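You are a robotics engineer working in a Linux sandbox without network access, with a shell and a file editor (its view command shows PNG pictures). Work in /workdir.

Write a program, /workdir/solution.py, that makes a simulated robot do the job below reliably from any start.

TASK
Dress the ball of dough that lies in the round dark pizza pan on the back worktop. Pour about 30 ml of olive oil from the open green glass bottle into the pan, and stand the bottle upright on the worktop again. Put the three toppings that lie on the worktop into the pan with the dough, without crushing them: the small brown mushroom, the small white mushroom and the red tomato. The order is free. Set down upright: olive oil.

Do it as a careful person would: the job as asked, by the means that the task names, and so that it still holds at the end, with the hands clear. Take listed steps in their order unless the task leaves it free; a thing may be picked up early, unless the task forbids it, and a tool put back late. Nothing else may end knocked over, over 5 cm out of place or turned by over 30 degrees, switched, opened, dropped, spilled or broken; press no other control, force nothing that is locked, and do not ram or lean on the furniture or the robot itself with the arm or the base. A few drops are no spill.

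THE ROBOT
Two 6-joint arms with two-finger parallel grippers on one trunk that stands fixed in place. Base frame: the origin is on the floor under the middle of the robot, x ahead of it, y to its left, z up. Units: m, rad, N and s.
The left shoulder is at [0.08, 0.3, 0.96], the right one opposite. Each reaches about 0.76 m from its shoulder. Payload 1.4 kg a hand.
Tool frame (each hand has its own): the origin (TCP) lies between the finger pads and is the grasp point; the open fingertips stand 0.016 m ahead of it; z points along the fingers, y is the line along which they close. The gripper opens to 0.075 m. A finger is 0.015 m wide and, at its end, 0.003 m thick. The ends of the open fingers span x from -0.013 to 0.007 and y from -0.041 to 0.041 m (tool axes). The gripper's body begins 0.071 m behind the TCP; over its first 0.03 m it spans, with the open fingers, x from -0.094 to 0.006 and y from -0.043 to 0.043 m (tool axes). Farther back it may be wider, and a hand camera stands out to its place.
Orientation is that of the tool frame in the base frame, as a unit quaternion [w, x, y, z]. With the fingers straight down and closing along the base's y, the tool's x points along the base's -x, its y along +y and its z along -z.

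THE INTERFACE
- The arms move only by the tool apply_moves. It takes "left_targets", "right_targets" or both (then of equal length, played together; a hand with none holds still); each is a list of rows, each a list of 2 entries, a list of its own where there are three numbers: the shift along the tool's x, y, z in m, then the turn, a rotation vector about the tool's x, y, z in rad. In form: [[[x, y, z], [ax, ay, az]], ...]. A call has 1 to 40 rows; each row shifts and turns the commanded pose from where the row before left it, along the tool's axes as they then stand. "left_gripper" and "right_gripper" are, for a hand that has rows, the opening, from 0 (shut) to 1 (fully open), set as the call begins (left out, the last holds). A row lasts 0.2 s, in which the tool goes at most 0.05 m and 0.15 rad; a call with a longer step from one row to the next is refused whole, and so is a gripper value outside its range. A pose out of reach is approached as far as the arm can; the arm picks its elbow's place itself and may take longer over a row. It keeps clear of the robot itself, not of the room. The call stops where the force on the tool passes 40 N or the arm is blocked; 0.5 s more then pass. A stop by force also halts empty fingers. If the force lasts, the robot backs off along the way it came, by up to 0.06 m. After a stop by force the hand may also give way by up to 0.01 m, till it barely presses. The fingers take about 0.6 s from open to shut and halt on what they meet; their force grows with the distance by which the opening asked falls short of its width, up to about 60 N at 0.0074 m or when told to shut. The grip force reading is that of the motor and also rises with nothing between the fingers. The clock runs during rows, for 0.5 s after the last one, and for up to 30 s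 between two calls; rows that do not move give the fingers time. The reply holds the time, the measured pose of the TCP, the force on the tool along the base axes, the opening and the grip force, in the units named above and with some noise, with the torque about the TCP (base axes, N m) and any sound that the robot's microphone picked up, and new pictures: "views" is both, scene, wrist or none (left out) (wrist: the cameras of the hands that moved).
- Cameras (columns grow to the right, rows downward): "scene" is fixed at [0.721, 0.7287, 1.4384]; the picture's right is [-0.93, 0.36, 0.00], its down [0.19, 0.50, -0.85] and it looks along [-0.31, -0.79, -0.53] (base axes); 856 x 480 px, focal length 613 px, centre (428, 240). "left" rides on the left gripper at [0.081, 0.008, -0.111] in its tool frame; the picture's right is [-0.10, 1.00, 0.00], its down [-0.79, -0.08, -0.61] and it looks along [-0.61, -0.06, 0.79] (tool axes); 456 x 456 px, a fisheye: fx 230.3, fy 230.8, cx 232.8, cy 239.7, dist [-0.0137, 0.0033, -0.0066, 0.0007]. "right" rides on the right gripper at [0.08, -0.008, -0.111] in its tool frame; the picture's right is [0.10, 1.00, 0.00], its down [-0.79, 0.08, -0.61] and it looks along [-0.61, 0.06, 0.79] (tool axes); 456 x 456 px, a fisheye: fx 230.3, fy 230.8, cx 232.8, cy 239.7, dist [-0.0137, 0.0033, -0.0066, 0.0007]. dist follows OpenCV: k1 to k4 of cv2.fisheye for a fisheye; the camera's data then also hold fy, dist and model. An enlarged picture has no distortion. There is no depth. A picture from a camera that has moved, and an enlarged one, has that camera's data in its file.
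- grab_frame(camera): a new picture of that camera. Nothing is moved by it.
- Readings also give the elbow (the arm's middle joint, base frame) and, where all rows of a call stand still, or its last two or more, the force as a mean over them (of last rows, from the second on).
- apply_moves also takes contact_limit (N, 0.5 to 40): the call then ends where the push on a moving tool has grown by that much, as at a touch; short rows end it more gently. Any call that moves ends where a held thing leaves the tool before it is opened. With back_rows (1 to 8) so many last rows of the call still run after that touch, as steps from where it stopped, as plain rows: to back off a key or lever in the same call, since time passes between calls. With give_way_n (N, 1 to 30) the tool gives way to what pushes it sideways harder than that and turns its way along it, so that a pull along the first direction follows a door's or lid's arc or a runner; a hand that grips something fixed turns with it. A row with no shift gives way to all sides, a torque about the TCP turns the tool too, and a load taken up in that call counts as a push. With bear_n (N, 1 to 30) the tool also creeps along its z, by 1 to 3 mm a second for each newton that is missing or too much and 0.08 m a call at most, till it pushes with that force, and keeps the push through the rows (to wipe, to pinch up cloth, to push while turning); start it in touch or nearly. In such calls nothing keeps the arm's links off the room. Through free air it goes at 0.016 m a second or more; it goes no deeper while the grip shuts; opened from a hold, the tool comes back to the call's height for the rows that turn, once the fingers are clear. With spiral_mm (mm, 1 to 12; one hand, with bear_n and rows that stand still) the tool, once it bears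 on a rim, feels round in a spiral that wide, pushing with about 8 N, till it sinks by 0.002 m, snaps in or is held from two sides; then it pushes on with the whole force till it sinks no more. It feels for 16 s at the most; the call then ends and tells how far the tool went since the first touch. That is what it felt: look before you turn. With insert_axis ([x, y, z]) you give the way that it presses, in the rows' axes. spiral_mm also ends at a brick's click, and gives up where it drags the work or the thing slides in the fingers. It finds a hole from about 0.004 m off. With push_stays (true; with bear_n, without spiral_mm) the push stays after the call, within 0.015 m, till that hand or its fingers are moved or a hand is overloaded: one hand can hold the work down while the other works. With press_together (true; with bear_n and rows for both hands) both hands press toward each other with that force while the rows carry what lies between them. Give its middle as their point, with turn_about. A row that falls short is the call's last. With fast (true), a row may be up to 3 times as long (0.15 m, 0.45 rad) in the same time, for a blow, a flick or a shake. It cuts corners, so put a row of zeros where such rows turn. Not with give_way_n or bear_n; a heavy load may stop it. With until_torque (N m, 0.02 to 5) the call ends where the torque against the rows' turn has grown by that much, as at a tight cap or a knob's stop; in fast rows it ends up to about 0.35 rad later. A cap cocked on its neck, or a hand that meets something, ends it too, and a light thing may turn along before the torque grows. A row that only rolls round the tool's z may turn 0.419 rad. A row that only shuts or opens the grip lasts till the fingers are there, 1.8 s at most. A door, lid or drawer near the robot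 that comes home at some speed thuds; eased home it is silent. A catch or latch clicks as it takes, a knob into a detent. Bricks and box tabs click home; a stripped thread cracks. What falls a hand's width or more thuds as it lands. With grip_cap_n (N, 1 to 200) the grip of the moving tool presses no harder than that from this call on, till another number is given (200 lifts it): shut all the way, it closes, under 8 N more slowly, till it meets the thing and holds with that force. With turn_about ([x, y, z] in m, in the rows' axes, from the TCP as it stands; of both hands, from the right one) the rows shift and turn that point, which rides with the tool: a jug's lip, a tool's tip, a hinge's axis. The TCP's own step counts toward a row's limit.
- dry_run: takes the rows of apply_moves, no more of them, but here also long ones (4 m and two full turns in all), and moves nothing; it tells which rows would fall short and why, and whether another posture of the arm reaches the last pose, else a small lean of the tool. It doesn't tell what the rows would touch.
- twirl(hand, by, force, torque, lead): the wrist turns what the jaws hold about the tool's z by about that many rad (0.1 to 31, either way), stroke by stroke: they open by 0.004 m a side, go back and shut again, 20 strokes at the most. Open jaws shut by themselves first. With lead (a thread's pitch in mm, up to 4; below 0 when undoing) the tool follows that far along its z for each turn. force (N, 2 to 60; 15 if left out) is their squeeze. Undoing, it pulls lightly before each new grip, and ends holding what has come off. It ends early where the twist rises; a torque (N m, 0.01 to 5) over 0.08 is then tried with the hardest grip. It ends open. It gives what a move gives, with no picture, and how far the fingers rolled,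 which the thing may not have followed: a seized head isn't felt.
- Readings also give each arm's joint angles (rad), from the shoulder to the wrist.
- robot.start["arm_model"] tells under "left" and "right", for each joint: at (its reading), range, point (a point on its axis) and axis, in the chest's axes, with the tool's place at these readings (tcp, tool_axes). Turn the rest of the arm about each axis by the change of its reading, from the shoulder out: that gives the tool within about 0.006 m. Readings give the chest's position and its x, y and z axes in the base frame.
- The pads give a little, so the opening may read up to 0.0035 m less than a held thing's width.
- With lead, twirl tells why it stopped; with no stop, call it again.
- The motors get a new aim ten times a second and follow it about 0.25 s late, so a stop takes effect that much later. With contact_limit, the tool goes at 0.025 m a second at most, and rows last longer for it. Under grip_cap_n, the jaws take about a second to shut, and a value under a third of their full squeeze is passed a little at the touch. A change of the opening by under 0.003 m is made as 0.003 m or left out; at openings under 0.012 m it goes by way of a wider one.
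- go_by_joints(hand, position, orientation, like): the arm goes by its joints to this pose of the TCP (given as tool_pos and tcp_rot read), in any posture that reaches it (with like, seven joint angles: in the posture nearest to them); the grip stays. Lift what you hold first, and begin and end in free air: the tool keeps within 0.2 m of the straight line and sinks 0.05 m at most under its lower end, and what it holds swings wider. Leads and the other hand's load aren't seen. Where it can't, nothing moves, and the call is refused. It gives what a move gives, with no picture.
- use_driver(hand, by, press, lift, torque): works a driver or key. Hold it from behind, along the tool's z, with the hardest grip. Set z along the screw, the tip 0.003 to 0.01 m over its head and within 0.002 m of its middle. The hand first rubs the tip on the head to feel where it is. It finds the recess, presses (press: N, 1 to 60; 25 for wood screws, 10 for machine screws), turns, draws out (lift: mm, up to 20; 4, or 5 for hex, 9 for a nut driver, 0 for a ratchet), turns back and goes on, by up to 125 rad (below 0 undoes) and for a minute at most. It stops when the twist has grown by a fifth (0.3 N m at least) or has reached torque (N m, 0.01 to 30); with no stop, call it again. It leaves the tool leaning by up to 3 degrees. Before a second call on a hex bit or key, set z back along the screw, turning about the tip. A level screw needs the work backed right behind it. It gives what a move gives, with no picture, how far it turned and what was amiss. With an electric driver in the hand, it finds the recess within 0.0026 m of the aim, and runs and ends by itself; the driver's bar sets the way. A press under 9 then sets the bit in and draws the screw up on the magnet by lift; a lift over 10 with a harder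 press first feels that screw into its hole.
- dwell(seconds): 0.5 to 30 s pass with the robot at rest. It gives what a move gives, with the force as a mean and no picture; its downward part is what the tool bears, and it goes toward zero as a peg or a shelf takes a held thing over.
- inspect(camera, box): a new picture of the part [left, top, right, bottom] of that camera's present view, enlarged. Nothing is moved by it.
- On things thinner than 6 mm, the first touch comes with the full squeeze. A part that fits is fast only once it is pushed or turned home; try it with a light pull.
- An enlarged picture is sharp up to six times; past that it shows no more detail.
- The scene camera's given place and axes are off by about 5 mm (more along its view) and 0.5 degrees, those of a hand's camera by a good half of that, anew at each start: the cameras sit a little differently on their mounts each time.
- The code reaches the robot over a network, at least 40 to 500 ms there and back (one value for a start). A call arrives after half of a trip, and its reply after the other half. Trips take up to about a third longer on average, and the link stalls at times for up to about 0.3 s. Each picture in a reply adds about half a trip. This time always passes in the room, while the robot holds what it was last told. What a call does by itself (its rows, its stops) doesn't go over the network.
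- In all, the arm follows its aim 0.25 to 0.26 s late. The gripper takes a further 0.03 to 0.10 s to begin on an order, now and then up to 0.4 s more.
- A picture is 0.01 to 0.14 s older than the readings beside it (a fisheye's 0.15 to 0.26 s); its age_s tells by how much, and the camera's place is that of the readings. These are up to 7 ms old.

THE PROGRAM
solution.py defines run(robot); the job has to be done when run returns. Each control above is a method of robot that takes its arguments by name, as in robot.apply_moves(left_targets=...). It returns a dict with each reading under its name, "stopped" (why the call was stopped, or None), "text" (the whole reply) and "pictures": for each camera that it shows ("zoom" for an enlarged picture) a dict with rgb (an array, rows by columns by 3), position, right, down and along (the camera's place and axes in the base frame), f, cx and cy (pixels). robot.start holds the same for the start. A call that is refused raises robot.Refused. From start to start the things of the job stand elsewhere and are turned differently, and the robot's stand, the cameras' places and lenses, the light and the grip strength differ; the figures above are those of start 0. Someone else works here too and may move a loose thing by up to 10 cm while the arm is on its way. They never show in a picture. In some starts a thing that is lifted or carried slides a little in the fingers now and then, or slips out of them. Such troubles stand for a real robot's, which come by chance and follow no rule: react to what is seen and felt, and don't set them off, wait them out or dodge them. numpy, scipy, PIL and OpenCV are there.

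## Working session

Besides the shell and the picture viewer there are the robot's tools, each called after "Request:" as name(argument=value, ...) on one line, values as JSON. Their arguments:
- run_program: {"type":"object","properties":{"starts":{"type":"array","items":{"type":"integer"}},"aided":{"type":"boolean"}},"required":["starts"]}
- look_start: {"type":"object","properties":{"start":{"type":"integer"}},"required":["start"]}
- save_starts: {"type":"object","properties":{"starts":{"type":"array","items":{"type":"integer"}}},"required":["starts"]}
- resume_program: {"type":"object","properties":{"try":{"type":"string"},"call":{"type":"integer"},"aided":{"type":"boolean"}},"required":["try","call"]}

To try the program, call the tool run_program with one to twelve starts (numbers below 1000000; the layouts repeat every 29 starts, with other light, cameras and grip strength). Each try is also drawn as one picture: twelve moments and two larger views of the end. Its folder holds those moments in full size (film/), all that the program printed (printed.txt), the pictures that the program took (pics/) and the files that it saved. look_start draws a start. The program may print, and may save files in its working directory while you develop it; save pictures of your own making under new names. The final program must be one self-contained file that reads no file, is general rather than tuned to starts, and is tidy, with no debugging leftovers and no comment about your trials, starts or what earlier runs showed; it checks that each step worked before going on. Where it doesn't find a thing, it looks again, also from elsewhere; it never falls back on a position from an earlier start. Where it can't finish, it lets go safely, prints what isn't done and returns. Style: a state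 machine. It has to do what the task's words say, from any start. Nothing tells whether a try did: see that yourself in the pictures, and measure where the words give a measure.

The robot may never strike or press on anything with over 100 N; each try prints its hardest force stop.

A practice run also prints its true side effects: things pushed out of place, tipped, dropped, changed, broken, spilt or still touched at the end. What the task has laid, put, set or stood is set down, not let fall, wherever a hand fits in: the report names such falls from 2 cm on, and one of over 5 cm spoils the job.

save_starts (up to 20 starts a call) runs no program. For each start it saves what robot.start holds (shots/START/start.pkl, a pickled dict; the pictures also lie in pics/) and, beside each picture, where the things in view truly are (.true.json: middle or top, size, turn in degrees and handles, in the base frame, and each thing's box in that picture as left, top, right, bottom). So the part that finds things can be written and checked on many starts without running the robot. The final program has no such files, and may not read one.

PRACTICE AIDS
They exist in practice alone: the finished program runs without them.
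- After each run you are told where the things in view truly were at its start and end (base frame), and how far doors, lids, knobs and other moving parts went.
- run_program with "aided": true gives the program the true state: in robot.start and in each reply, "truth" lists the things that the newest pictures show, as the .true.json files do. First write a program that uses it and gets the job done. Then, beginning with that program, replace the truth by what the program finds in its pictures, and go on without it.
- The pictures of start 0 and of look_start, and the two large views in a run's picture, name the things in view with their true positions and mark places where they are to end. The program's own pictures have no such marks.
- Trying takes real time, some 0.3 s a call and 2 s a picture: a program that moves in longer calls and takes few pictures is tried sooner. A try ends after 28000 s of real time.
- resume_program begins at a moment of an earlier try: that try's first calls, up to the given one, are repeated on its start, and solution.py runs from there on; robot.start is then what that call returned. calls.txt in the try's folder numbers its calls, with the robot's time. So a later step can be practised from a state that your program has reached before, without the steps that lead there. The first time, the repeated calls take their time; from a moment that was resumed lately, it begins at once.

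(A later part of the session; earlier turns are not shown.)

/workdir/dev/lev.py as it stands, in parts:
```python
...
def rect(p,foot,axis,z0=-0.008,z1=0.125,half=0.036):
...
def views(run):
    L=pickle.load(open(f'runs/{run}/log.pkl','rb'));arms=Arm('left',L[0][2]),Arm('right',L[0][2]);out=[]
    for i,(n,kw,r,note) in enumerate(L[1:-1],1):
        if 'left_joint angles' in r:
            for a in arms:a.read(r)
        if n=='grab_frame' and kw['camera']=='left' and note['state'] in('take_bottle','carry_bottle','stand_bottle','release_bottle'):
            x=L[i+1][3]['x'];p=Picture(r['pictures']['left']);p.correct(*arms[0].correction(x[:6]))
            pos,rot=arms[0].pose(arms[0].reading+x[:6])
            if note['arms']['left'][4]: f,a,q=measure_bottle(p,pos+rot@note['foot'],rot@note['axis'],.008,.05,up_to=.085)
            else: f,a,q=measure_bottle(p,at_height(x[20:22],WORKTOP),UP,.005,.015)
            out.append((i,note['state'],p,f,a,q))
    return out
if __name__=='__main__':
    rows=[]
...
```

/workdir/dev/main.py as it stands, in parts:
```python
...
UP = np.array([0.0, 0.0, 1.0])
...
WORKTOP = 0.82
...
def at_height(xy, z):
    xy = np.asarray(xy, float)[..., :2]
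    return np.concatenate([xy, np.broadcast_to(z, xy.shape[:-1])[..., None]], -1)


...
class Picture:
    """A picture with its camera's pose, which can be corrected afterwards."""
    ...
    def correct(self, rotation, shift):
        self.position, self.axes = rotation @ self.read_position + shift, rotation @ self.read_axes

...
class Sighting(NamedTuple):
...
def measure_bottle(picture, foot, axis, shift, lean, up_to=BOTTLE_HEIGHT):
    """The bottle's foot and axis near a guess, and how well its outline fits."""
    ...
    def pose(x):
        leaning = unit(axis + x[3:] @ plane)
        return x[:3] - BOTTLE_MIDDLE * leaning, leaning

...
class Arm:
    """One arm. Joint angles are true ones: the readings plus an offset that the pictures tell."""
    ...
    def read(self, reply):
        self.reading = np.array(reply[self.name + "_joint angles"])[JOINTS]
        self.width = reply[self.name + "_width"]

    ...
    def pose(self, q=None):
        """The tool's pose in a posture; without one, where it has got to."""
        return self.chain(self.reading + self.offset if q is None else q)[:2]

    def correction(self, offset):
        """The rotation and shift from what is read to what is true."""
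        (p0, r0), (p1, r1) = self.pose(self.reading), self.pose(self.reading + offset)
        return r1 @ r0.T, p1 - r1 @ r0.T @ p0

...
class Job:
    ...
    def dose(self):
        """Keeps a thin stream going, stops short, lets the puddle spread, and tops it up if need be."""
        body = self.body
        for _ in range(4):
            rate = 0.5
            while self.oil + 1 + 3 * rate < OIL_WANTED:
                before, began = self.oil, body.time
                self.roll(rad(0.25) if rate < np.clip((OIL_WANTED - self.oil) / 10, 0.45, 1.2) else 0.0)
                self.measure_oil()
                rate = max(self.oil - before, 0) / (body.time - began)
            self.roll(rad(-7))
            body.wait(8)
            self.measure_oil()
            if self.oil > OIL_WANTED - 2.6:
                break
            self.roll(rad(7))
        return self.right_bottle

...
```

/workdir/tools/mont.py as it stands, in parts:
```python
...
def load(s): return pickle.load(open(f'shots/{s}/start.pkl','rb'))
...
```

View /workdir/view/a.png

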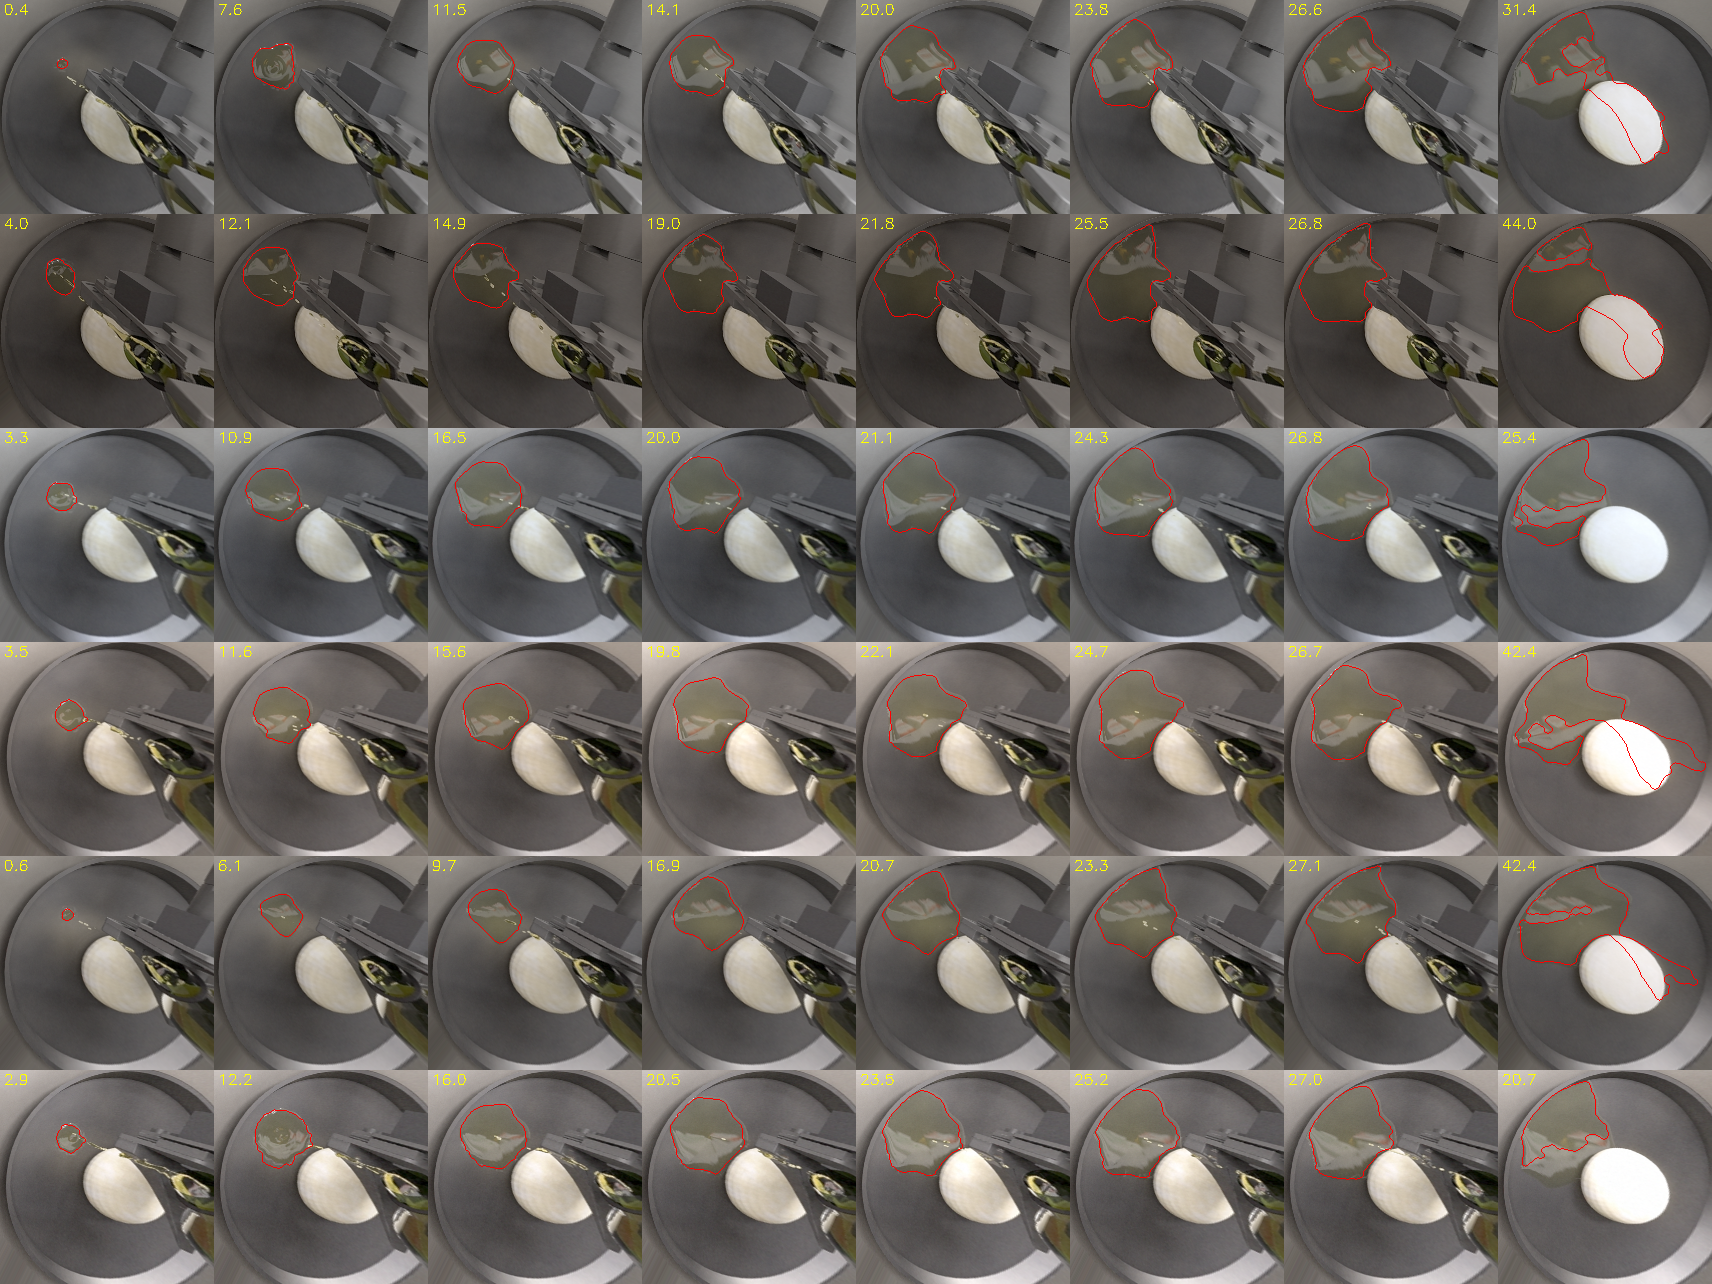

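```bash
cd /workdir; cat > dev/lev2.py <<'E'
from lev import *
def zviews(run):
    L=pickle.load(open(f'runs/{run}/log.pkl','rb'));arms=Arm('left',L[0][2]),Arm('right',L[0][2]);out=[]
    for i,(n,kw,r,note) in enumerate(L[1:-1],1):
        if 'left_joint angles' in r:
            for a in arms:a.read(r)
        if n=='inspect' and kw['camera']=='left':
            x=note['x'];p=Picture(r['pictures']['zoom']);p.correct(*arms[0].correction(x[:6]))
            pos,rot=arms[0].pose(arms[0].reading+x[:6])
            if note['arms']['left'][4]: f,a,q=measure_bottle(p,pos+rot@note['foot'],rot@note['axis'],.006,.04,up_to=.085)
            else: f,a,q=measure_bottle(p,at_height(x[20:22],WORKTOP),UP,.004,.01,up_to=.1)
            out.append((i,note['state'],p,f,a,q))
    return out
if __name__=='__main__':
    rows=[]
    for run in sys.argv[1:]:
        V=zviews(run);ims=[]
        pick=[[v for v in V if v[1]==s] for s in('take_bottle','release_bottle','carry_bottle','right_bottle')]
        for i,st,p,f,a,q in [x[-1] for x in pick]:
            im=rect(p,f,a,z0=-.005,z1=.09);cv2.putText(im,f'{run[9:]}:{i} {st[:5]} {q:.2f} t{np.degrees(np.arccos(a[2])):.1f}',(30,12),0,.45,(255,255,255));ims.append(im)
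        rows.append(np.hstack(ims))
    if len(rows)%2: rows.append(0*rows[0])
    cv2.imwrite('view/a.png',np.vstack([np.hstack(rows[k:k+2]) for k in range(0,len(rows),2)]))
E
python dev/lev2.py 015_start29 015_start31 015_start1 015_start7 015_start8 015_start15
```

```text
(no output)
```

View /workdir/view/a.png

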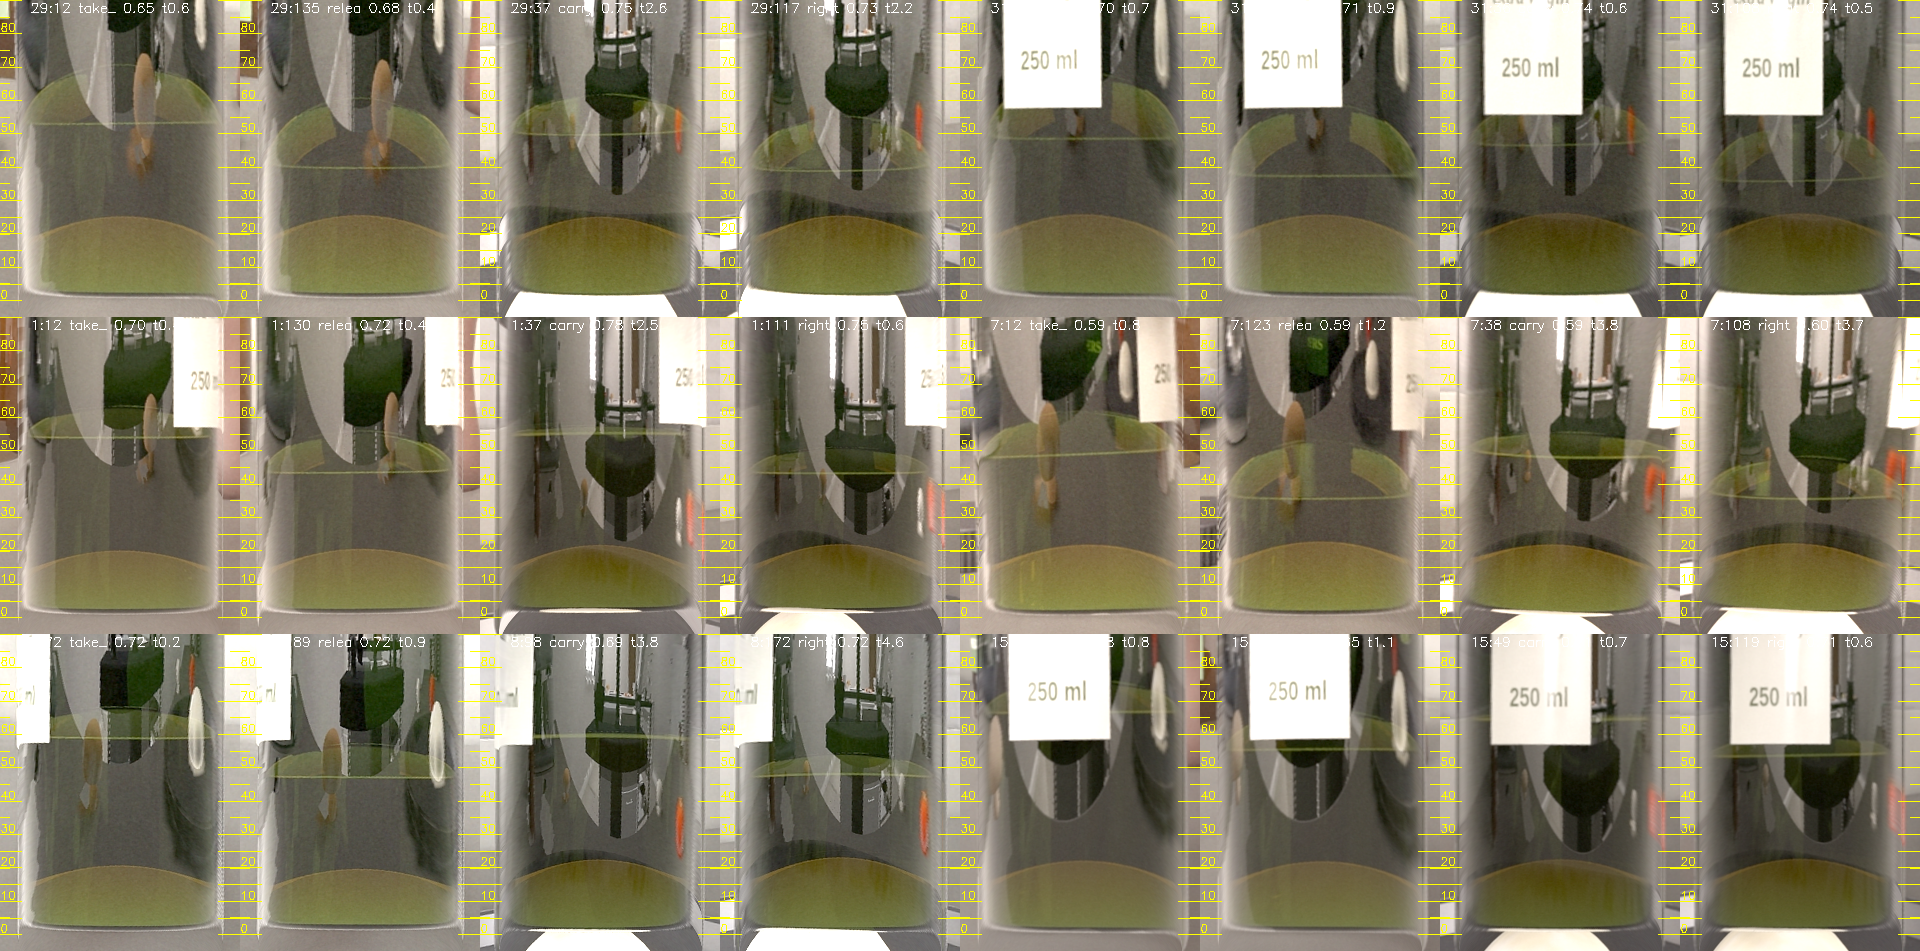

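```bash
cd /workdir; python dev/tr.py 015_start31 195 262 | cut -c1-230; echo; python dev/trb.py 015_start15 015_start8 | cut -c1-250
```

```text
195 place tomato dwel r w62.7 tcp[579.3  15.4 865. ] true[569.  22. 859.] tilt5 z[0.83, 0.888] est-true[ 5.6 -7.5  4.1] held[ 4.7  0.  -2. ] meas[ 8.   0.5 -1.5]
196 place tomato dwel r w62.7 tcp[579.3  15.4 865. ] true[569.  22. 859.] tilt5 z[0.83, 0.888] est-true[ 5.6 -7.5  4.1] held[ 4.7  0.  -2. ] meas[ 8.   0.5 -1.5]
197 place tomato grab r w62.7 tcp[579.   15.5 864. ] true[569.  22. 859.] tilt5 z[0.83, 0.888] est-true[ 5.4 -7.4  3.1] held[ 4.7  0.  -2. ] meas[ 8.5 -0.2 -0.9]
199 place tomato dwel r w62.7 tcp[580.8  16.8 855.4] true[571.  23. 851.] tilt4 z[0.822, 0.879] est-true[ 3.6 -8.1 -1. ] off[-1.2  1.2 -1.4  2.3  0.3  1.2]
200 place tomato appl r w74.7 tcp[582.5  17.8 856.1] grip 75 F0.1
202 place tomato appl r w74.7 tcp[530.5   4.6 902.5] grip 75 F0.1
203 place tomato dwel r w74.7 tcp[530.5   4.6 902.5] true[571.  21. 850.] tilt0 z[0.824, 0.875] est-true[ 3.6 -6.1  0. ] off[-1.2  1.2 -1.4  2.3  0.3  1.2]
204 place tomato grab r w74.7 tcp[529.9   3.4 901.6] true[571.  21. 850.] tilt0 z[0.824, 0.875] est-true[ 1.7 -6.8  0. ] off[-1.2  1.1 -1.2  2.3  0.4  1.5]
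207 take_ brown dwel r w74.7 tcp[ 301.3 -279.4 1129.1] true[504. 272. 842.] tilt0 z[0.82, 0.864] est-true[ 3.6 -7.4  7. ] off[-1.2  1.1 -1.2  2.3  0.4  1.5]
208 take_ brown grab l w74.7 tcp[444.4 268.7 916.6] true[504. 272. 842.] tilt0 z[0.82, 0.864] est-true[ 3.6 -7.7  7. ] off[ 0.8 -0.3 -0.5 -1.8 -0.7 -2.2]
210 take_ brown dwel r w74.7 tcp[ 301.4 -279.5 1129.1] true[504. 272. 842.] tilt0 z[0.82, 0.864] est-true[ 3.6 -7.7  7. ] off[-1.2  1.2 -1.2  2.3  0.4  1.3]
212 take_ brown dwel r w74.7 tcp[ 301.4 -279.5 1129.1] true[504. 272. 842.] tilt0 z[0.82, 0.864] est-true[ 3.6 -7.7  7. ] off[-1.2  1.2 -1.2  2.3  0.4  1.3]
213 take_ brown dwel r w74.7 tcp[ 301.3 -279.5 1129.3] true[504. 272. 842.] tilt0 z[0.82, 0.864] est-true[ 3.6 -7.7  7. ] off[-1.2  1.2 -1.2  2.3  0.4  1.3]
214 take_ brown grab l w74.7 tcp[477.7 266.6 883.3] true[504. 272. 842.] tilt0 z[0.82, 0.864] est-true[ 4.3 -7.1  7. ] off[ 0.8 -0.2 -0.7 -1.5 -0.5 -2.1]
216 take_ brown dwel r w74.7 tcp[ 301.  -279.6 1129.3] true[504. 272. 842.] tilt0 z[0.82, 0.864] est-true[ 4.3 -7.1  7. ] off[-1.2  1.2 -1.2  2.4  0.5  1.5]
217 take_ brown dwel r w74.7 tcp[ 301.  -279.6 1129.3] true[504. 272. 842.] tilt0 z[0.82, 0.864] est-true[ 4.3 -7.1  7. ] off[-1.2  1.2 -1.2  2.4  0.5  1.5]
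218 take_ brown grab l w74.7 tcp[508.1 264.  849. ] true[504. 272. 842.] tilt0 z[0.82, 0.864] est-true[ 5.1 -7.3  7. ] off[ 0.8  0.  -0.9 -1.4 -0.5 -2.3]
219 recov brown dwel r w74.7 tcp[ 300.6 -279.6 1129.3] true[504. 272. 842.] tilt0 z[0.82, 0.864] est-true[ 5.1 -7.3  7. ] off[-1.2  1.1 -1.2  2.5  0.5  1.7]
220 recov brown appl l w74.7 tcp[508.4 264.  849.3] grip 75 F0.1
229 take_ brown dwel r w74.7 tcp[ 303.5 -278.9 1130.4] true[504. 272. 842.] tilt0 z[0.82, 0.864] est-true[ 4.6 -7.   7. ] off[-1.4  1.2 -1.3  1.9 -0.1  1.3]
230 take_ brown grab l w74.7 tcp[442.4 269.8 916.4] true[504. 272. 842.] tilt0 z[0.82, 0.864] est-true[ 4.7 -7.3  7. ] off[ 0.8 -0.2 -0.6 -2.  -0.3 -2. ]
232 take_ brown dwel r w74.7 tcp[ 303.7 -279.  1130.5] true[504. 272. 842.] tilt0 z[0.82, 0.864] est-true[ 4.7 -7.3  7. ] off[-1.4  1.3 -1.4  1.8 -0.1  1.2]
234 take_ brown dwel r w74.7 tcp[ 303.7 -278.9 1130.5] true[504. 272. 842.] tilt0 z[0.82, 0.864] est-true[ 4.7 -7.3  7. ] off[-1.4  1.3 -1.4  1.8 -0.1  1.2]
235 take_ brown dwel r w74.7 tcp[ 303.7 -278.9 1130.5] true[504. 272. 842.] tilt0 z[0.82, 0.864] est-true[ 4.7 -7.3  7. ] off[-1.4  1.3 -1.4  1.8 -0.1  1.2]
236 take_ brown grab l w74.7 tcp[476.8 267.7 880.3] true[504. 272. 842.] tilt0 z[0.82, 0.864] est-true[ 5.3 -7.3  7. ] off[ 0.8 -0.  -0.7 -1.9 -0.2 -2. ]
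238 take_ brown dwel r w74.7 tcp[ 303.3 -278.9 1130.9] true[504. 272. 842.] tilt0 z[0.82, 0.864] est-true[ 5.3 -7.3  7. ] off[-1.5  1.3 -1.3  1.8 -0.1  1.3]
239 take_ brown dwel r w74.7 tcp[ 303.3 -278.9 1130.9] true[504. 272. 842.] tilt0 z[0.82, 0.864] est-true[ 5.3 -7.3  7. ] off[-1.5  1.3 -1.3  1.8 -0.1  1.3]
240 take_ brown grab l w74.7 tcp[508.3 264.2 848.9] true[504. 272. 842.] tilt0 z[0.82, 0.864] est-true[ 5.7 -7.3  7. ] off[ 0.9  0.  -0.9 -1.6 -0.2 -2.1]
241 take_ brown appl l w47.1 tcp[510.6 264.6 850. ] grip 0 F3.4
243 take_ brown dwel r w74.7 tcp[ 303.2 -278.9 1130.9] true[495. 271. 890.] tilt1 z[0.868, 0.912] est-true[ 14.7  -6.3 -41. ] off[-1.5  1.2 -1.3  1.9 -0.1  1.3]
244 take_ brown grab l w47.1 tcp[501.8 264.8 898.7] true[495. 271. 890.] tilt1 z[0.868, 0.912] est-true[ 5.9 -6.2  7.7] held[1.3 0.  0.1] measNone
247 place brown dwel r w74.7 tcp[ 303.3 -279.  1130.9] true[640.  99. 902.] tilt1 z[0.88, 0.925] est-true[-130.5  165.7  -53. ] off[-1.5  1.3 -1.4  1.9 -0.1  1.3]
248 place brown grab l w47.1 tcp[643.3  93.1 911.5] true[640.  99. 902.] tilt1 z[0.88, 0.925] est-true[ 2.6 -5.3  8.5] held[1.3 0.  0.1] measNone
250 place brown dwel r w74.7 tcp[ 303.4 -279.  1130.9] true[648.  95. 866.] tilt1 z[0.844, 0.889] est-true[-138.3  169.5  -17. ] off[-1.5  1.3 -1.3  1.8 -0.1  1.3]
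252 place brown dwel r w74.7 tcp[ 303.4 -279.  1130.9] true[647.  93. 860.] tilt1 z[0.838, 0.883] est-true[-137.3  171.5  -11. ] off[-1.5  1.3 -1.3  1.8 -0.1  1.3]
253 place brown dwel r w74.7 tcp[ 303.4 -279.  1130.9] true[647.  93. 860.] tilt1 z[0.838, 0.883] est-true[-137.3  171.5  -11. ] off[-1.5  1.3 -1.3  1.8 -0.1  1.3]
254 place brown grab l w47.1 tcp[650.6  85.2 868.8] true[647.  93. 860.] tilt1 z[0.838, 0.883] est-true[ 2.9 -7.2  7.8] held[1.3 0.  0.1] measNone
256 place brown dwel r w74.7 tcp[ 303.4 -278.9 1130.8] true[648.  93. 850.] tilt1 z[0.828, 0.872] est-true[ 1.8 -6.7  3. ] off[-1.5  1.3 -1.3  1.8 -0.1  1.3]
257 place brown appl l w61.2 tcp[650.9  85.  856.2] grip 61 F0.1
259 place brown appl l w75.0 tcp[606.2 118.7 898.5] grip 75 F0.2
260 place brown dwel r w74.7 tcp[ 303.2 -278.9 1130.3] true[648.  93. 846.] tilt0 z[0.824, 0.868] est-true[ 1.8 -6.7  7. ] off[-1.5  1.3 -1.3  1.8 -0.1  1.3]
261 place brown grab l w75.0 tcp[606.3 119.1 900. ] true[648.  93. 846.] tilt0 z[0.824, 0.868] est-true[ 2.9 -6.   7. ] off[ 1.1  0.2 -0.8 -1.8 -0.1 -2.3]

015_start15
11 take_bo grab l w75.0 true[400. 281. 919.] tilt 0 est-true[-7.7  1.2] tcp[333.8 257.7 951.7]
12 take_bo insp l w75.0 true[400. 281. 919.] tilt 0 est-true[-7.7  1.2] tcp[333.8 257.7 951.7]
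19 survey grab l w75.0 true[400. 281. 919.] tilt 0 est-true[-7.7  1.2] tcp[ 300.6  280.9 1129.6]
21 survey grab r w75.0 true[400. 281. 919.] tilt 0 est-true[-7.7  1.2] tcp[ 300.6  280.9 1129.6]
22 survey grab s w75.0 true[400. 281. 919.] tilt 0 est-true[-6.5  3. ] tcp[ 300.6  283.8 1132.2]
26 take_bo grab l w75.0 true[400. 281. 919.] tilt 0 est-true[-8.2  3.1] tcp[323.7 256.3 955.3]
27 take_bo insp l w75.0 true[400. 281. 919.] tilt 0 est-true[-8.2  3.1] tcp[323.7 256.3 955.3]
31 take_bo grab l w75.0 true[400. 281. 919.] tilt 0 est-true[-9.1  3.2] tcp[360.2 271.3 938.8]
37 take_bo grab l w75.0 true[400. 281. 919.] tilt 0 est-true[-9.1  1.9] tcp[398.8 286.3 919.5]
42 take_bo grab l w58.5 true[386. 277. 984.] tilt 0 est tilt 0.3 est-true[-7.5  1.3  1.2] in tool[ 3.1 -3.3 -1.6] meas foot[93.6  1.2 34.9] lean 27.1 -0.0 q0.79 | foot[94.9 -0.  32.9] lean 24.4
44 carry_b grab r w58.5 true[386. 277. 984.] tilt 0 est tilt 0.2 est-true[-7.9  1.   1.7] in tool[ 3.4 -3.2 -0.9]
48 carry_b grab l w58.5 true[ 509.   42. 1000.] tilt 0 est tilt 0.4 est-true[-5.8 -1.2  1.9] in tool[ 4.6  4.  -2.8] meas foot[94.4  1.5 30.5] lean 23.8 0.2 q0.75 | foot[94.9 -0.  32.9] lean 24.4
51 carry_b grab r w58.5 true[ 509.   42. 1000.] tilt 0 est tilt 0.4 est-true[-5.7 -1.1  1.9] in tool[ 4.6  3.9 -2.8]
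57 carry_b grab r w58.5 true[530.  47. 957.] tilt 78 est tilt 77.5 est-true[-9.5 -4.5 -2.4] in tool[12.1  5.  -1.5]
118 right_b grab l w58.5 true[509.  34. 993.] tilt 1 est tilt 0.5 est-true[-4.6  1.1  2.4] in tool[ 5.   1.5 -2.8] meas foot[94.9  2.2 35.1] lean 27.0 -0.4 q0.74 | foot[94.9 -0.  32.9] lean 24.4
123 stand_b grab l w58.5 true[389. 251. 980.] tilt 1 est tilt 1.0 est-true[-6.9  3.   1.5] in tool[ 4.  -4.7 -2.4] meas foot[94.1  1.1 34.4] lean 26.9 0.1 q0.76 | foot[94.9 -0.  32.9] lean 24.4
133 release grab l w75.0 true[401. 261. 919.] tilt 0 est-true[-8.3  1.3] tcp[325.4 235.8 954.6]
134 release insp l w75.0 true[401. 261. 919.] tilt 0 est-true[-8.3  1.3] tcp[325.4 235.8 954.6]
135 release insp r w75.0 true[401. 261. 919.] tilt 0 est-true[-8.3  1.3] tcp[325.4 235.8 954.6]
015_start8
11 take_bo grab l w74.9 true[650. 222. 919.] tilt 0 est-true[-1.1 -2.7] tcp[573.9 215.6 953.3]
12 take_bo insp l w74.9 true[650. 222. 919.] tilt 0 est-true[-1.1 -2.7] tcp[573.9 215.6 953.3]
18 take_bo grab l w74.9 true[650. 222. 919.] tilt 0 est-true[-2.4 -1.8] tcp[615.6 215.5 934.1]
24 take_bo grab l w74.9 true[650. 222. 919.] tilt 0 est-true[-3.1 -1.4] tcp[656.5 219.1 914.9]
27 take_bo appl  w23.4 stopped in row 6 (left hand): the held thing left the tool; the comman
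34 survey grab l w74.9 true[645. 223. 919.] tilt 0 est-true[13.9 -4.3] tcp[ 301.3  279.5 1130. ]
36 survey grab r w74.9 true[645. 223. 919.] tilt 0 est-true[13.9 -4.3] tcp[ 301.3  279.5 1130. ]
37 survey grab s w74.9 true[645. 223. 919.] tilt 0 est-true[ 1.1 -2.3] tcp[ 303.4  278.7 1130.5]
41 take_bo grab l w74.9 true[645. 223. 919.] tilt 0 est-true[ 0.1 -2.8] tcp[571.5 217.8 951.7]
42 take_bo insp l w74.9 true[645. 223. 919.] tilt 0 est-true[ 0.1 -2.8] tcp[571.5 217.8 951.7]
48 take_bo grab l w74.9 true[645. 223. 919.] tilt 0 est-true[-0.9 -2.2] tcp[610.3 218.1 929.7]
54 take_bo grab l w74.9 true[645. 223. 919.] tilt 0 est-true[-1.6 -2.1] tcp[652.9 221.4 916.2]
57 take_bo appl  w22.4 stopped in row 7 (left hand): the held thing left the tool; the comman
64 survey grab l w74.9 true[639. 222. 919.] tilt 0 est-true[17.2 -2.6] tcp[ 301.7  280.  1127.5]
66 survey grab r w74.9 true[639. 222. 919.] tilt 0 est-true[17.2 -2.6] tcp[ 301.7  280.  1127.5]
67 survey grab s w74.9 true[639. 222. 919.] tilt 0 est-true[ 1.9 -2. ] tcp[ 302.2  279.6 1128. ]
71 take_bo grab l w74.9 true[639. 222. 919.] tilt 0 est-true[ 0.7 -2.8] tcp[566.1 216.8 953.3]
72 take_bo insp l w74.9 true[639. 222. 919.] tilt 0 est-true[ 0.7 -2.8] tcp[566.1 216.8 953.3]
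78 take_bo grab l w74.9 true[639. 222. 919.] tilt 0 est-true[-0.5 -2.1] tcp[605.2 216.7 931.4]
82 take_bo grab l w74.9 true[639. 222. 919.] tilt 0 est-true[-1.2 -1.8] tcp[645.2 220.  915.5]
87 take_bo grab l w59.1 true[624. 226. 977.] tilt 0 est tilt 0.2 est-true[ 0.6 -7.6  1.7] in tool[ 1.6  6.8 -7.5] meas foot[91.6  2.8 28.3] lean 23.9 0.1 q0.80 | foot[92.8  0.  26.5] lean 20.4
89 carry_b grab r w59.1 true[624. 226. 977.] tilt 0 est tilt 0.1 est-true[ 0.8 -6.8  2.5] in tool[ 2.5  6.  -7.4]
97 carry_b grab l w58.4 true[653.  -4. 999.] tilt 3 est tilt 0.9 est-true[ 0.1 -8.9  2.6] in tool[  3.6   7.5 -10.1] meas foot[93.6  2.8 29. ] lean 25.1 0.4 q0.78 | foot[92.8  0.  26.5] lean 20.4
100 carry_b grab r w58.4 true[653.  -4. 998.] tilt 3 est tilt 1.1 est-true[ 0.5 -8.5  2.4] in tool[  3.5   6.9 -10.3]
104 carry_b grab r w58.4 true[664.   4. 952.] tilt 76 est tilt 77.1 est-true[ -4.3 -10.1  -1. ] in tool[10.6  2.5 -7.6]
171 right_b grab l w58.4 true[647. -12. 992.] tilt 3 est tilt 1.0 est-true[ 1.4 -5.7  2.4] in tool[  3.5   4.  -10.2] meas foot[93.1  2.6 29.1] lean 25.6 0.4 q0.79 | foot[92.8  0.  26.5] lean 20.4
176 stand_b grab l w58.4 true[624. 219. 977.] tilt 4 est tilt 0.8 est-true[ 3.4 -2.1  4. ] in tool[ 4.9  1.5 -9.8] meas foot[94.4  2.6 26.9] lean 24.2 0.1 q0.74 | foot[92.8  0.  26.5] lean 20.4
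188 release grab l w74.9 true[634. 222. 919.] tilt 0 est-true[-1.7 -2.2] tcp[565.  217.1 942. ]
189 release insp l w74.9 true[634. 222. 919.] tilt 0 est-true[-1.7 -2.2] tcp[565.  217.1 942. ]
190 release insp r w74.9 true[634. 222. 919.] tilt 0 est-true[-1.7 -2.2] tcp[565.  217.1 942. ]
```

```bash
cd /workdir; cat > dev/calls.py <<'E'
import sys,pickle,numpy as np
np.set_printoptions(precision=3,suppress=True,linewidth=200)
L=pickle.load(open(f'runs/{sys.argv[1]}/log.pkl','rb'));lo,hi=int(sys.argv[2]),int(sys.argv[3]);h=sys.argv[4] if len(sys.argv)>4 else 'left'
for i,(n,kw,r,note) in enumerate(L):
    if not lo<=i<=hi or i==0: continue
    k={a:(len(b) if a.endswith('targets') else b) for a,b in kw.items()}
    s=f"{i} {note['state'][:8]} {n} {k}"
    if h+'_width' in r: s+=f" t{r['time_s']:.1f} p{np.array(r[h+'_tool_pos'])} w{r[h+'_width']*1e3:.1f} g{r[h+'_gripper_force']} F{np.array(r[h+'_wrist_force'])}"
    if r.get('stopped'): s+=' STOP '+r['stopped'][:60]
    T=[t for t in r.get('truth',[]) if t['name'] in sys.argv[5:]]
    for t in T: s+=f" | {np.array(t['centre'])} tilt {t.get('tilt')}"
    print(s)
E
python dev/calls.py 015_start8 23 33 left "olive oil bottle"; python dev/calls.py 015_start8 53 61 left "olive oil bottle"; grep -n "left the tool" runs/015_start8/calls.txt | head; python dev/calls.py 015_start8 232 268 right tomato
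```

```text
23 take_bot dwell {'seconds': 0.5} t42.6 p[0.66  0.224 0.925] w74.9 g0.0 F[-4.3  0.8  0. ] | [0.65  0.222 0.919] tilt 0
24 take_bot grab_frame {'camera': 'left'} | [0.65  0.222 0.919] tilt 0
25 take_bot apply_moves {'left_targets': 5, 'grip_cap_n': 200, 'left_gripper': 0.0} t45.7 p[0.66  0.223 0.925] w59.7 g60.0 F[-3.7 -0.3  0.4] | [0.65  0.222 0.919] tilt 0
26 take_bot apply_moves {'left_targets': 11} t48.9 p[0.661 0.224 0.928] w59.7 g59.9 F[-2.5 -0.6 -5.5] | [0.65  0.223 0.92 ] tilt 1
27 take_bot apply_moves {'left_targets': 9} t51.3 p[0.661 0.223 1.009] w23.4 g60.1 F[0.2 0.6 0.2] STOP stopped in row 6 (left hand): the held thing left the tool;  | [0.645 0.223 0.919] tilt 0
28 recover dwell {'seconds': 0.5} t52.8 p[0.661 0.223 1.009] w23.4 g60.1 F[1.  0.3 0.3] | [0.645 0.223 0.919] tilt 0
29 recover apply_moves {'left_targets': 3, 'grip_cap_n': 200, 'left_gripper': 1.0} t55.2 p[0.661 0.223 1.009] w74.9 g0.1 F[0.5 0.9 0.1] | [0.645 0.223 0.919] tilt 0
30 recover apply_moves {'left_targets': 8} t57.9 p[0.577 0.217 1.029] w74.9 g0.1 F[ 3.8 -0.2 -0.5] | [0.645 0.223 0.919] tilt 0
31 survey apply_moves {'left_targets': 14} t61.7 p[0.304 0.282 1.134] w74.9 g0.1 F[-2.1 -0.4 -5.1] | [0.645 0.223 0.919] tilt 0
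32 survey apply_moves {'right_targets': 14} t65.5 p[0.304 0.282 1.134] w74.9 g0.0 F[-0.2  0.  -3.1] | [0.645 0.223 0.919] tilt 0
33 survey dwell {'seconds': 0.5} t67.0 p[0.304 0.282 1.134] w74.9 g0.1 F[-0.7 -0.7 -2.8] | [0.645 0.223 0.919] tilt 0
53 take_bot dwell {'seconds': 0.5} t100.0 p[0.655 0.226 0.925] w74.9 g0.1 F[-4.6 -0.1  0.1] | [0.645 0.223 0.919] tilt 0
54 take_bot grab_frame {'camera': 'left'} | [0.645 0.223 0.919] tilt 0
55 take_bot apply_moves {'left_targets': 5, 'grip_cap_n': 200, 'left_gripper': 0.0} t103.1 p[0.655 0.225 0.925] w59.4 g59.3 F[-3.4 -0.1  0.7] | [0.645 0.225 0.919] tilt 0
56 take_bot apply_moves {'left_targets': 10} t106.1 p[0.657 0.225 0.931] w59.4 g59.9 F[-0.8  0.5 -6.2] | [0.646 0.225 0.922] tilt 1
57 take_bot apply_moves {'left_targets': 9} t108.8 p[0.657 0.224 1.023] w22.4 g59.7 F[ 0.2 -0.3  0. ] STOP stopped in row 7 (left hand): the held thing left the tool;  | [0.639 0.224 0.919] tilt 1
58 recover dwell {'seconds': 0.5} t110.3 p[0.657 0.224 1.023] w22.4 g60.5 F[0.2 1.  0. ] | [0.639 0.223 0.919] tilt 1
59 recover apply_moves {'left_targets': 3, 'grip_cap_n': 200, 'left_gripper': 1.0} t112.2 p[0.657 0.224 1.024] w74.9 g0.1 F[-0.3  1.2  0.7] | [0.639 0.222 0.919] tilt 0
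60 recover apply_moves {'left_targets': 8} t114.8 p[0.57  0.218 1.04 ] w74.9 g0.1 F[ 4.2 -0.2  0.6] | [0.639 0.222 0.919] tilt 0
61 survey apply_moves {'left_targets': 14} t118.6 p[0.302 0.283 1.131] w74.9 g0.0 F[-0.3 -0.4 -2. ] | [0.639 0.222 0.919] tilt 0
232 take_top grab_frame {'camera': 'right'} | [ 0.67  -0.277  0.846] tilt 0
233 take_top apply_moves {'right_targets': 5} t393.4 p[ 0.645 -0.281  0.896] w74.9 g0.0 F[-4.9  0.3 -0.8] | [ 0.67  -0.277  0.846] tilt 0
234 take_top dwell {'seconds': 0.5} t394.9 p[ 0.645 -0.281  0.896] w74.9 g0.1 F[-5.7  0.7  0.1] | [ 0.67  -0.277  0.846] tilt 0
235 take_top apply_moves {'right_targets': 2} t396.3 p[ 0.648 -0.281  0.891] w74.9 g0.0 F[-5.3  0.2 -0.6] | [ 0.67  -0.277  0.846] tilt 0
236 take_top dwell {'seconds': 0.5} t397.8 p[ 0.648 -0.281  0.891] w74.9 g0.1 F[-6.   0.3  0.4] | [ 0.67  -0.277  0.846] tilt 0
237 take_top apply_moves {'right_targets': 2} t399.2 p[ 0.649 -0.279  0.891] w74.9 g0.0 F[-6.4 -0.5 -0.4] | [ 0.67  -0.277  0.846] tilt 0
238 take_top dwell {'seconds': 0.5} t400.6 p[ 0.65  -0.279  0.891] w74.9 g0.0 F[-6.2 -1.1 -0.3] | [ 0.67  -0.277  0.846] tilt 0
239 take_top dwell {'seconds': 0.5} t402.1 p[ 0.65  -0.279  0.891] w74.9 g0.0 F[-5.6  0.6 -0.6] | [ 0.67  -0.277  0.846] tilt 0
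240 take_top grab_frame {'camera': 'right'} | [ 0.67  -0.277  0.846] tilt 0
241 take_top apply_moves {'right_targets': 5} t404.9 p[ 0.68  -0.278  0.862] w74.9 g0.0 F[-7.3  0.1  0.4] | [ 0.67  -0.277  0.846] tilt 0
242 take_top dwell {'seconds': 0.5} t406.4 p[ 0.68  -0.278  0.862] w74.9 g0.0 F[-7.2 -0.7 -0.5] | [ 0.67  -0.277  0.846] tilt 0
243 take_top apply_moves {'right_targets': 2} t407.8 p[ 0.68  -0.278  0.859] w74.9 g0.0 F[ 0.  -0.9 -0.4] | [ 0.67  -0.277  0.846] tilt 0
244 take_top dwell {'seconds': 0.5} t409.3 p[ 0.679 -0.278  0.858] w74.9 g0.0 F[-4.9  0.1 -0.3] | [ 0.67  -0.277  0.846] tilt 0
245 take_top dwell {'seconds': 0.5} t410.7 p[ 0.679 -0.278  0.858] w74.9 g0.1 F[-4.8  0.2  0.7] | [ 0.67  -0.277  0.846] tilt 0
246 take_top grab_frame {'camera': 'right'} | [ 0.67  -0.277  0.846] tilt 0
247 take_top apply_moves {'right_targets': 7, 'grip_cap_n': 4.5, 'right_gripper': 0.0} t414.5 p[ 0.679 -0.277  0.858] w61.1 g3.7 F[-5.1  0.3 -0.1] | [ 0.67  -0.278  0.846] tilt 0
248 take_top apply_moves {'right_targets': 6} t416.7 p[ 0.663 -0.278  0.886] w61.1 g3.6 F[ 1.1  0.4 -2.6] | [ 0.653 -0.278  0.873] tilt 2
249 take_top dwell {'seconds': 0.5} t418.2 p[ 0.664 -0.278  0.886] w61.1 g4.6 F[ 0.7  0.5 -3.4] | [ 0.653 -0.278  0.873] tilt 2
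250 take_top grab_frame {'camera': 'right'} | [ 0.653 -0.278  0.873] tilt 2
251 place_to apply_moves {'right_targets': 27} t426.2 p[0.576 0.051 0.917] w38.3 g0.1 F[-7.5 -5.6 -1.6] STOP stopped in row 24 (right hand): the held thing left the tool | [0.558 0.036 0.856] tilt 72
252 recover dwell {'seconds': 0.5} t427.6 p[0.577 0.051 0.92 ] w14.5 g0.0 F[-4.  -3.5 -0.5] | [0.558 0.036 0.856] tilt 72
253 recover dwell {'seconds': 0.5} t429.1 p[0.576 0.051 0.919] w0.0 g3.7 F[-3.6 -3.6 -1.1] | [0.558 0.036 0.856] tilt 72
254 recover apply_moves {'right_targets': 3, 'grip_cap_n': 200, 'right_gripper': 1.0} t431.1 p[0.577 0.051 0.92 ] w74.9 g0.0 F[-1.7 -1.2 -0.6] | [0.558 0.036 0.856] tilt 72
255 recover apply_moves {'right_targets': 9} t433.9 p[0.517 0.039 0.976] w74.9 g0.1 F[4.9 2.9 1.7] | [0.558 0.036 0.856] tilt 72
256 survey apply_moves {'right_targets': 17} t438.3 p[ 0.32  -0.276  1.137] w74.9 g0.1 F[1.4 0.8 2.5] | [0.558 0.036 0.856] tilt 72
257 survey dwell {'seconds': 0.5} t439.8 p[ 0.32  -0.276  1.137] w74.9 g0.1 F[2.2 1.4 2.5] | [0.558 0.036 0.856] tilt 72
258 survey grab_frame {'camera': 'left'} | [0.558 0.036 0.856] tilt 72
259 survey dwell {'seconds': 0.5} t442.0 p[ 0.32  -0.276  1.137] w74.9 g0.0 F[1.5 1.4 2.3] | [0.558 0.036 0.856] tilt 72
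260 survey grab_frame {'camera': 'right'} | [0.558 0.036 0.856] tilt 72
261 survey grab_frame {'camera': 'scene'} | [0.558 0.036 0.856] tilt 72
262 take_top apply_moves {'left_targets': 11} t448.5 p[ 0.32  -0.276  1.137] w74.9 g0.0 F[2.  1.  1.9] | [0.558 0.036 0.856] tilt 72
263 take_top dwell {'seconds': 0.5} t450.0 p[ 0.32  -0.277  1.137] w74.9 g0.0 F[2.  0.5 1.4] | [0.558 0.036 0.856] tilt 72
264 take_top grab_frame {'camera': 'left'} | [0.558 0.036 0.856] tilt 72
265 take_top apply_moves {'left_targets': 5} t452.8 p[ 0.32  -0.277  1.137] w74.9 g0.1 F[1.5 0.7 1.9] | [0.558 0.036 0.856] tilt 72
266 take_top dwell {'seconds': 0.5} t454.2 p[ 0.32  -0.277  1.137] w74.9 g0.1 F[1.8 0.4 1.9] | [0.558 0.036 0.856] tilt 72
267 take_top apply_moves {'left_targets': 2} t455.7 p[ 0.32  -0.277  1.137] w74.9 g0.1 F[1.8 0.9 1.2] | [0.558 0.036 0.856] tilt 72
268 take_top dwell {'seconds': 0.5} t457.1 p[ 0.319 -0.277  1.137] w74.9 g0.1 F[1.9 0.7 2.3] | [0.558 0.036 0.856] tilt 72
```

```bash
cd /workdir; cat dev/data.py; python dev/show.py 015_start31 214 218 240 244 248 254 261 197
```

```text
import sys;sys.path.insert(0,'dev')
from main import *
import pickle,os
np.set_printoptions(precision=2,suppress=True,linewidth=200)
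def truths(r,prev):
    """name -> middle of the widest part (true), following identities by nearness"""
    out={}
    for t in r.get('truth',[]):
        n={'dough ball':'dough','tomato':'tomato','mushroom':'m','olive oil bottle':'bottle','pizza pan':'pan'}.get(t['name'])
        if n is None: continue
        c=np.array(t['centre'])
        if n=='m': n=min(('white','brown'),key=lambda k:np.linalg.norm(prev[k][:2]-c[:2]))
        out[n]=c
    return out
def frames(run):
    """hand pictures with the truth"""
    from p1 import layout
    L=pickle.load(open(f'runs/{run}/log.pkl','rb'));arms=Arm('left',L[0][2]),Arm('right',L[0][2]);A=dict(zip(('left','right'),arms))
    T={k:np.r_[v,.846] for k,v in layout(int(run.split('start')[1])%29).items()};out=[];last={h:np.zeros(6) for h in A};before={h:A[h].reading for h in A}
    for i,(n,kw,r,note) in enumerate(L[1:-1],1):
        if 'left_joint angles' in r:
            for a in arms:
                a.read(r);d=a.reading-before[a.name];last[a.name]=np.where(abs(d)>.003,np.sign(d),last[a.name]);before[a.name]=a.reading
        if n=='grab_frame':
            h=kw['camera'];holds={k:v[4] for k,v in note['arms'].items()}
            for k,v in holds.items():
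                if v in('white','brown'):T[v]=A[k].pose()[0]
            t=truths(r,T);T.update(t)
            if h in A: out.append(dict(i=i,h=h,data=r['pictures'][h],q=A[h].reading,dir=last[h],T=dict(T),fresh=set(t),holds=holds[h],note=note,x=L[i+1][3]['x'],state=note['state'],width=A[h].width))
    return L[0][2],out
def sightings(run):
    st,F=frames(run)
    for f in F:
        p=Picture(f['data']);a=Arm(f['h'],st);a.reading=f['q'];p.correct(*a.correction(f['x'][:6] if f['h']=='left' else f['x'][6:12]));f['S']={}
        for n in ROUND:
            if n not in f['fresh']: continue
            v=f['T'][n]-p.position;S=[s for s in find_round(p,n,f['T'][n]) if np.linalg.norm(s.point(p)-f['T'][n])<.04+.15*np.linalg.norm(v)]
            if S: f['S'][n]=tuple(max(S,key=lambda s:s.quality))
        f['pos'],f['axes']=p.read_position,p.read_axes;del f['data']
    return {k:v for k,v in st.items() if k!='pictures'},F
if __name__=='__main__':
    os.makedirs('cache',exist_ok=True)
    for run in sys.argv[1:]:
        pickle.dump(sightings(run),open(f'cache/{run}.pkl','wb'))
```

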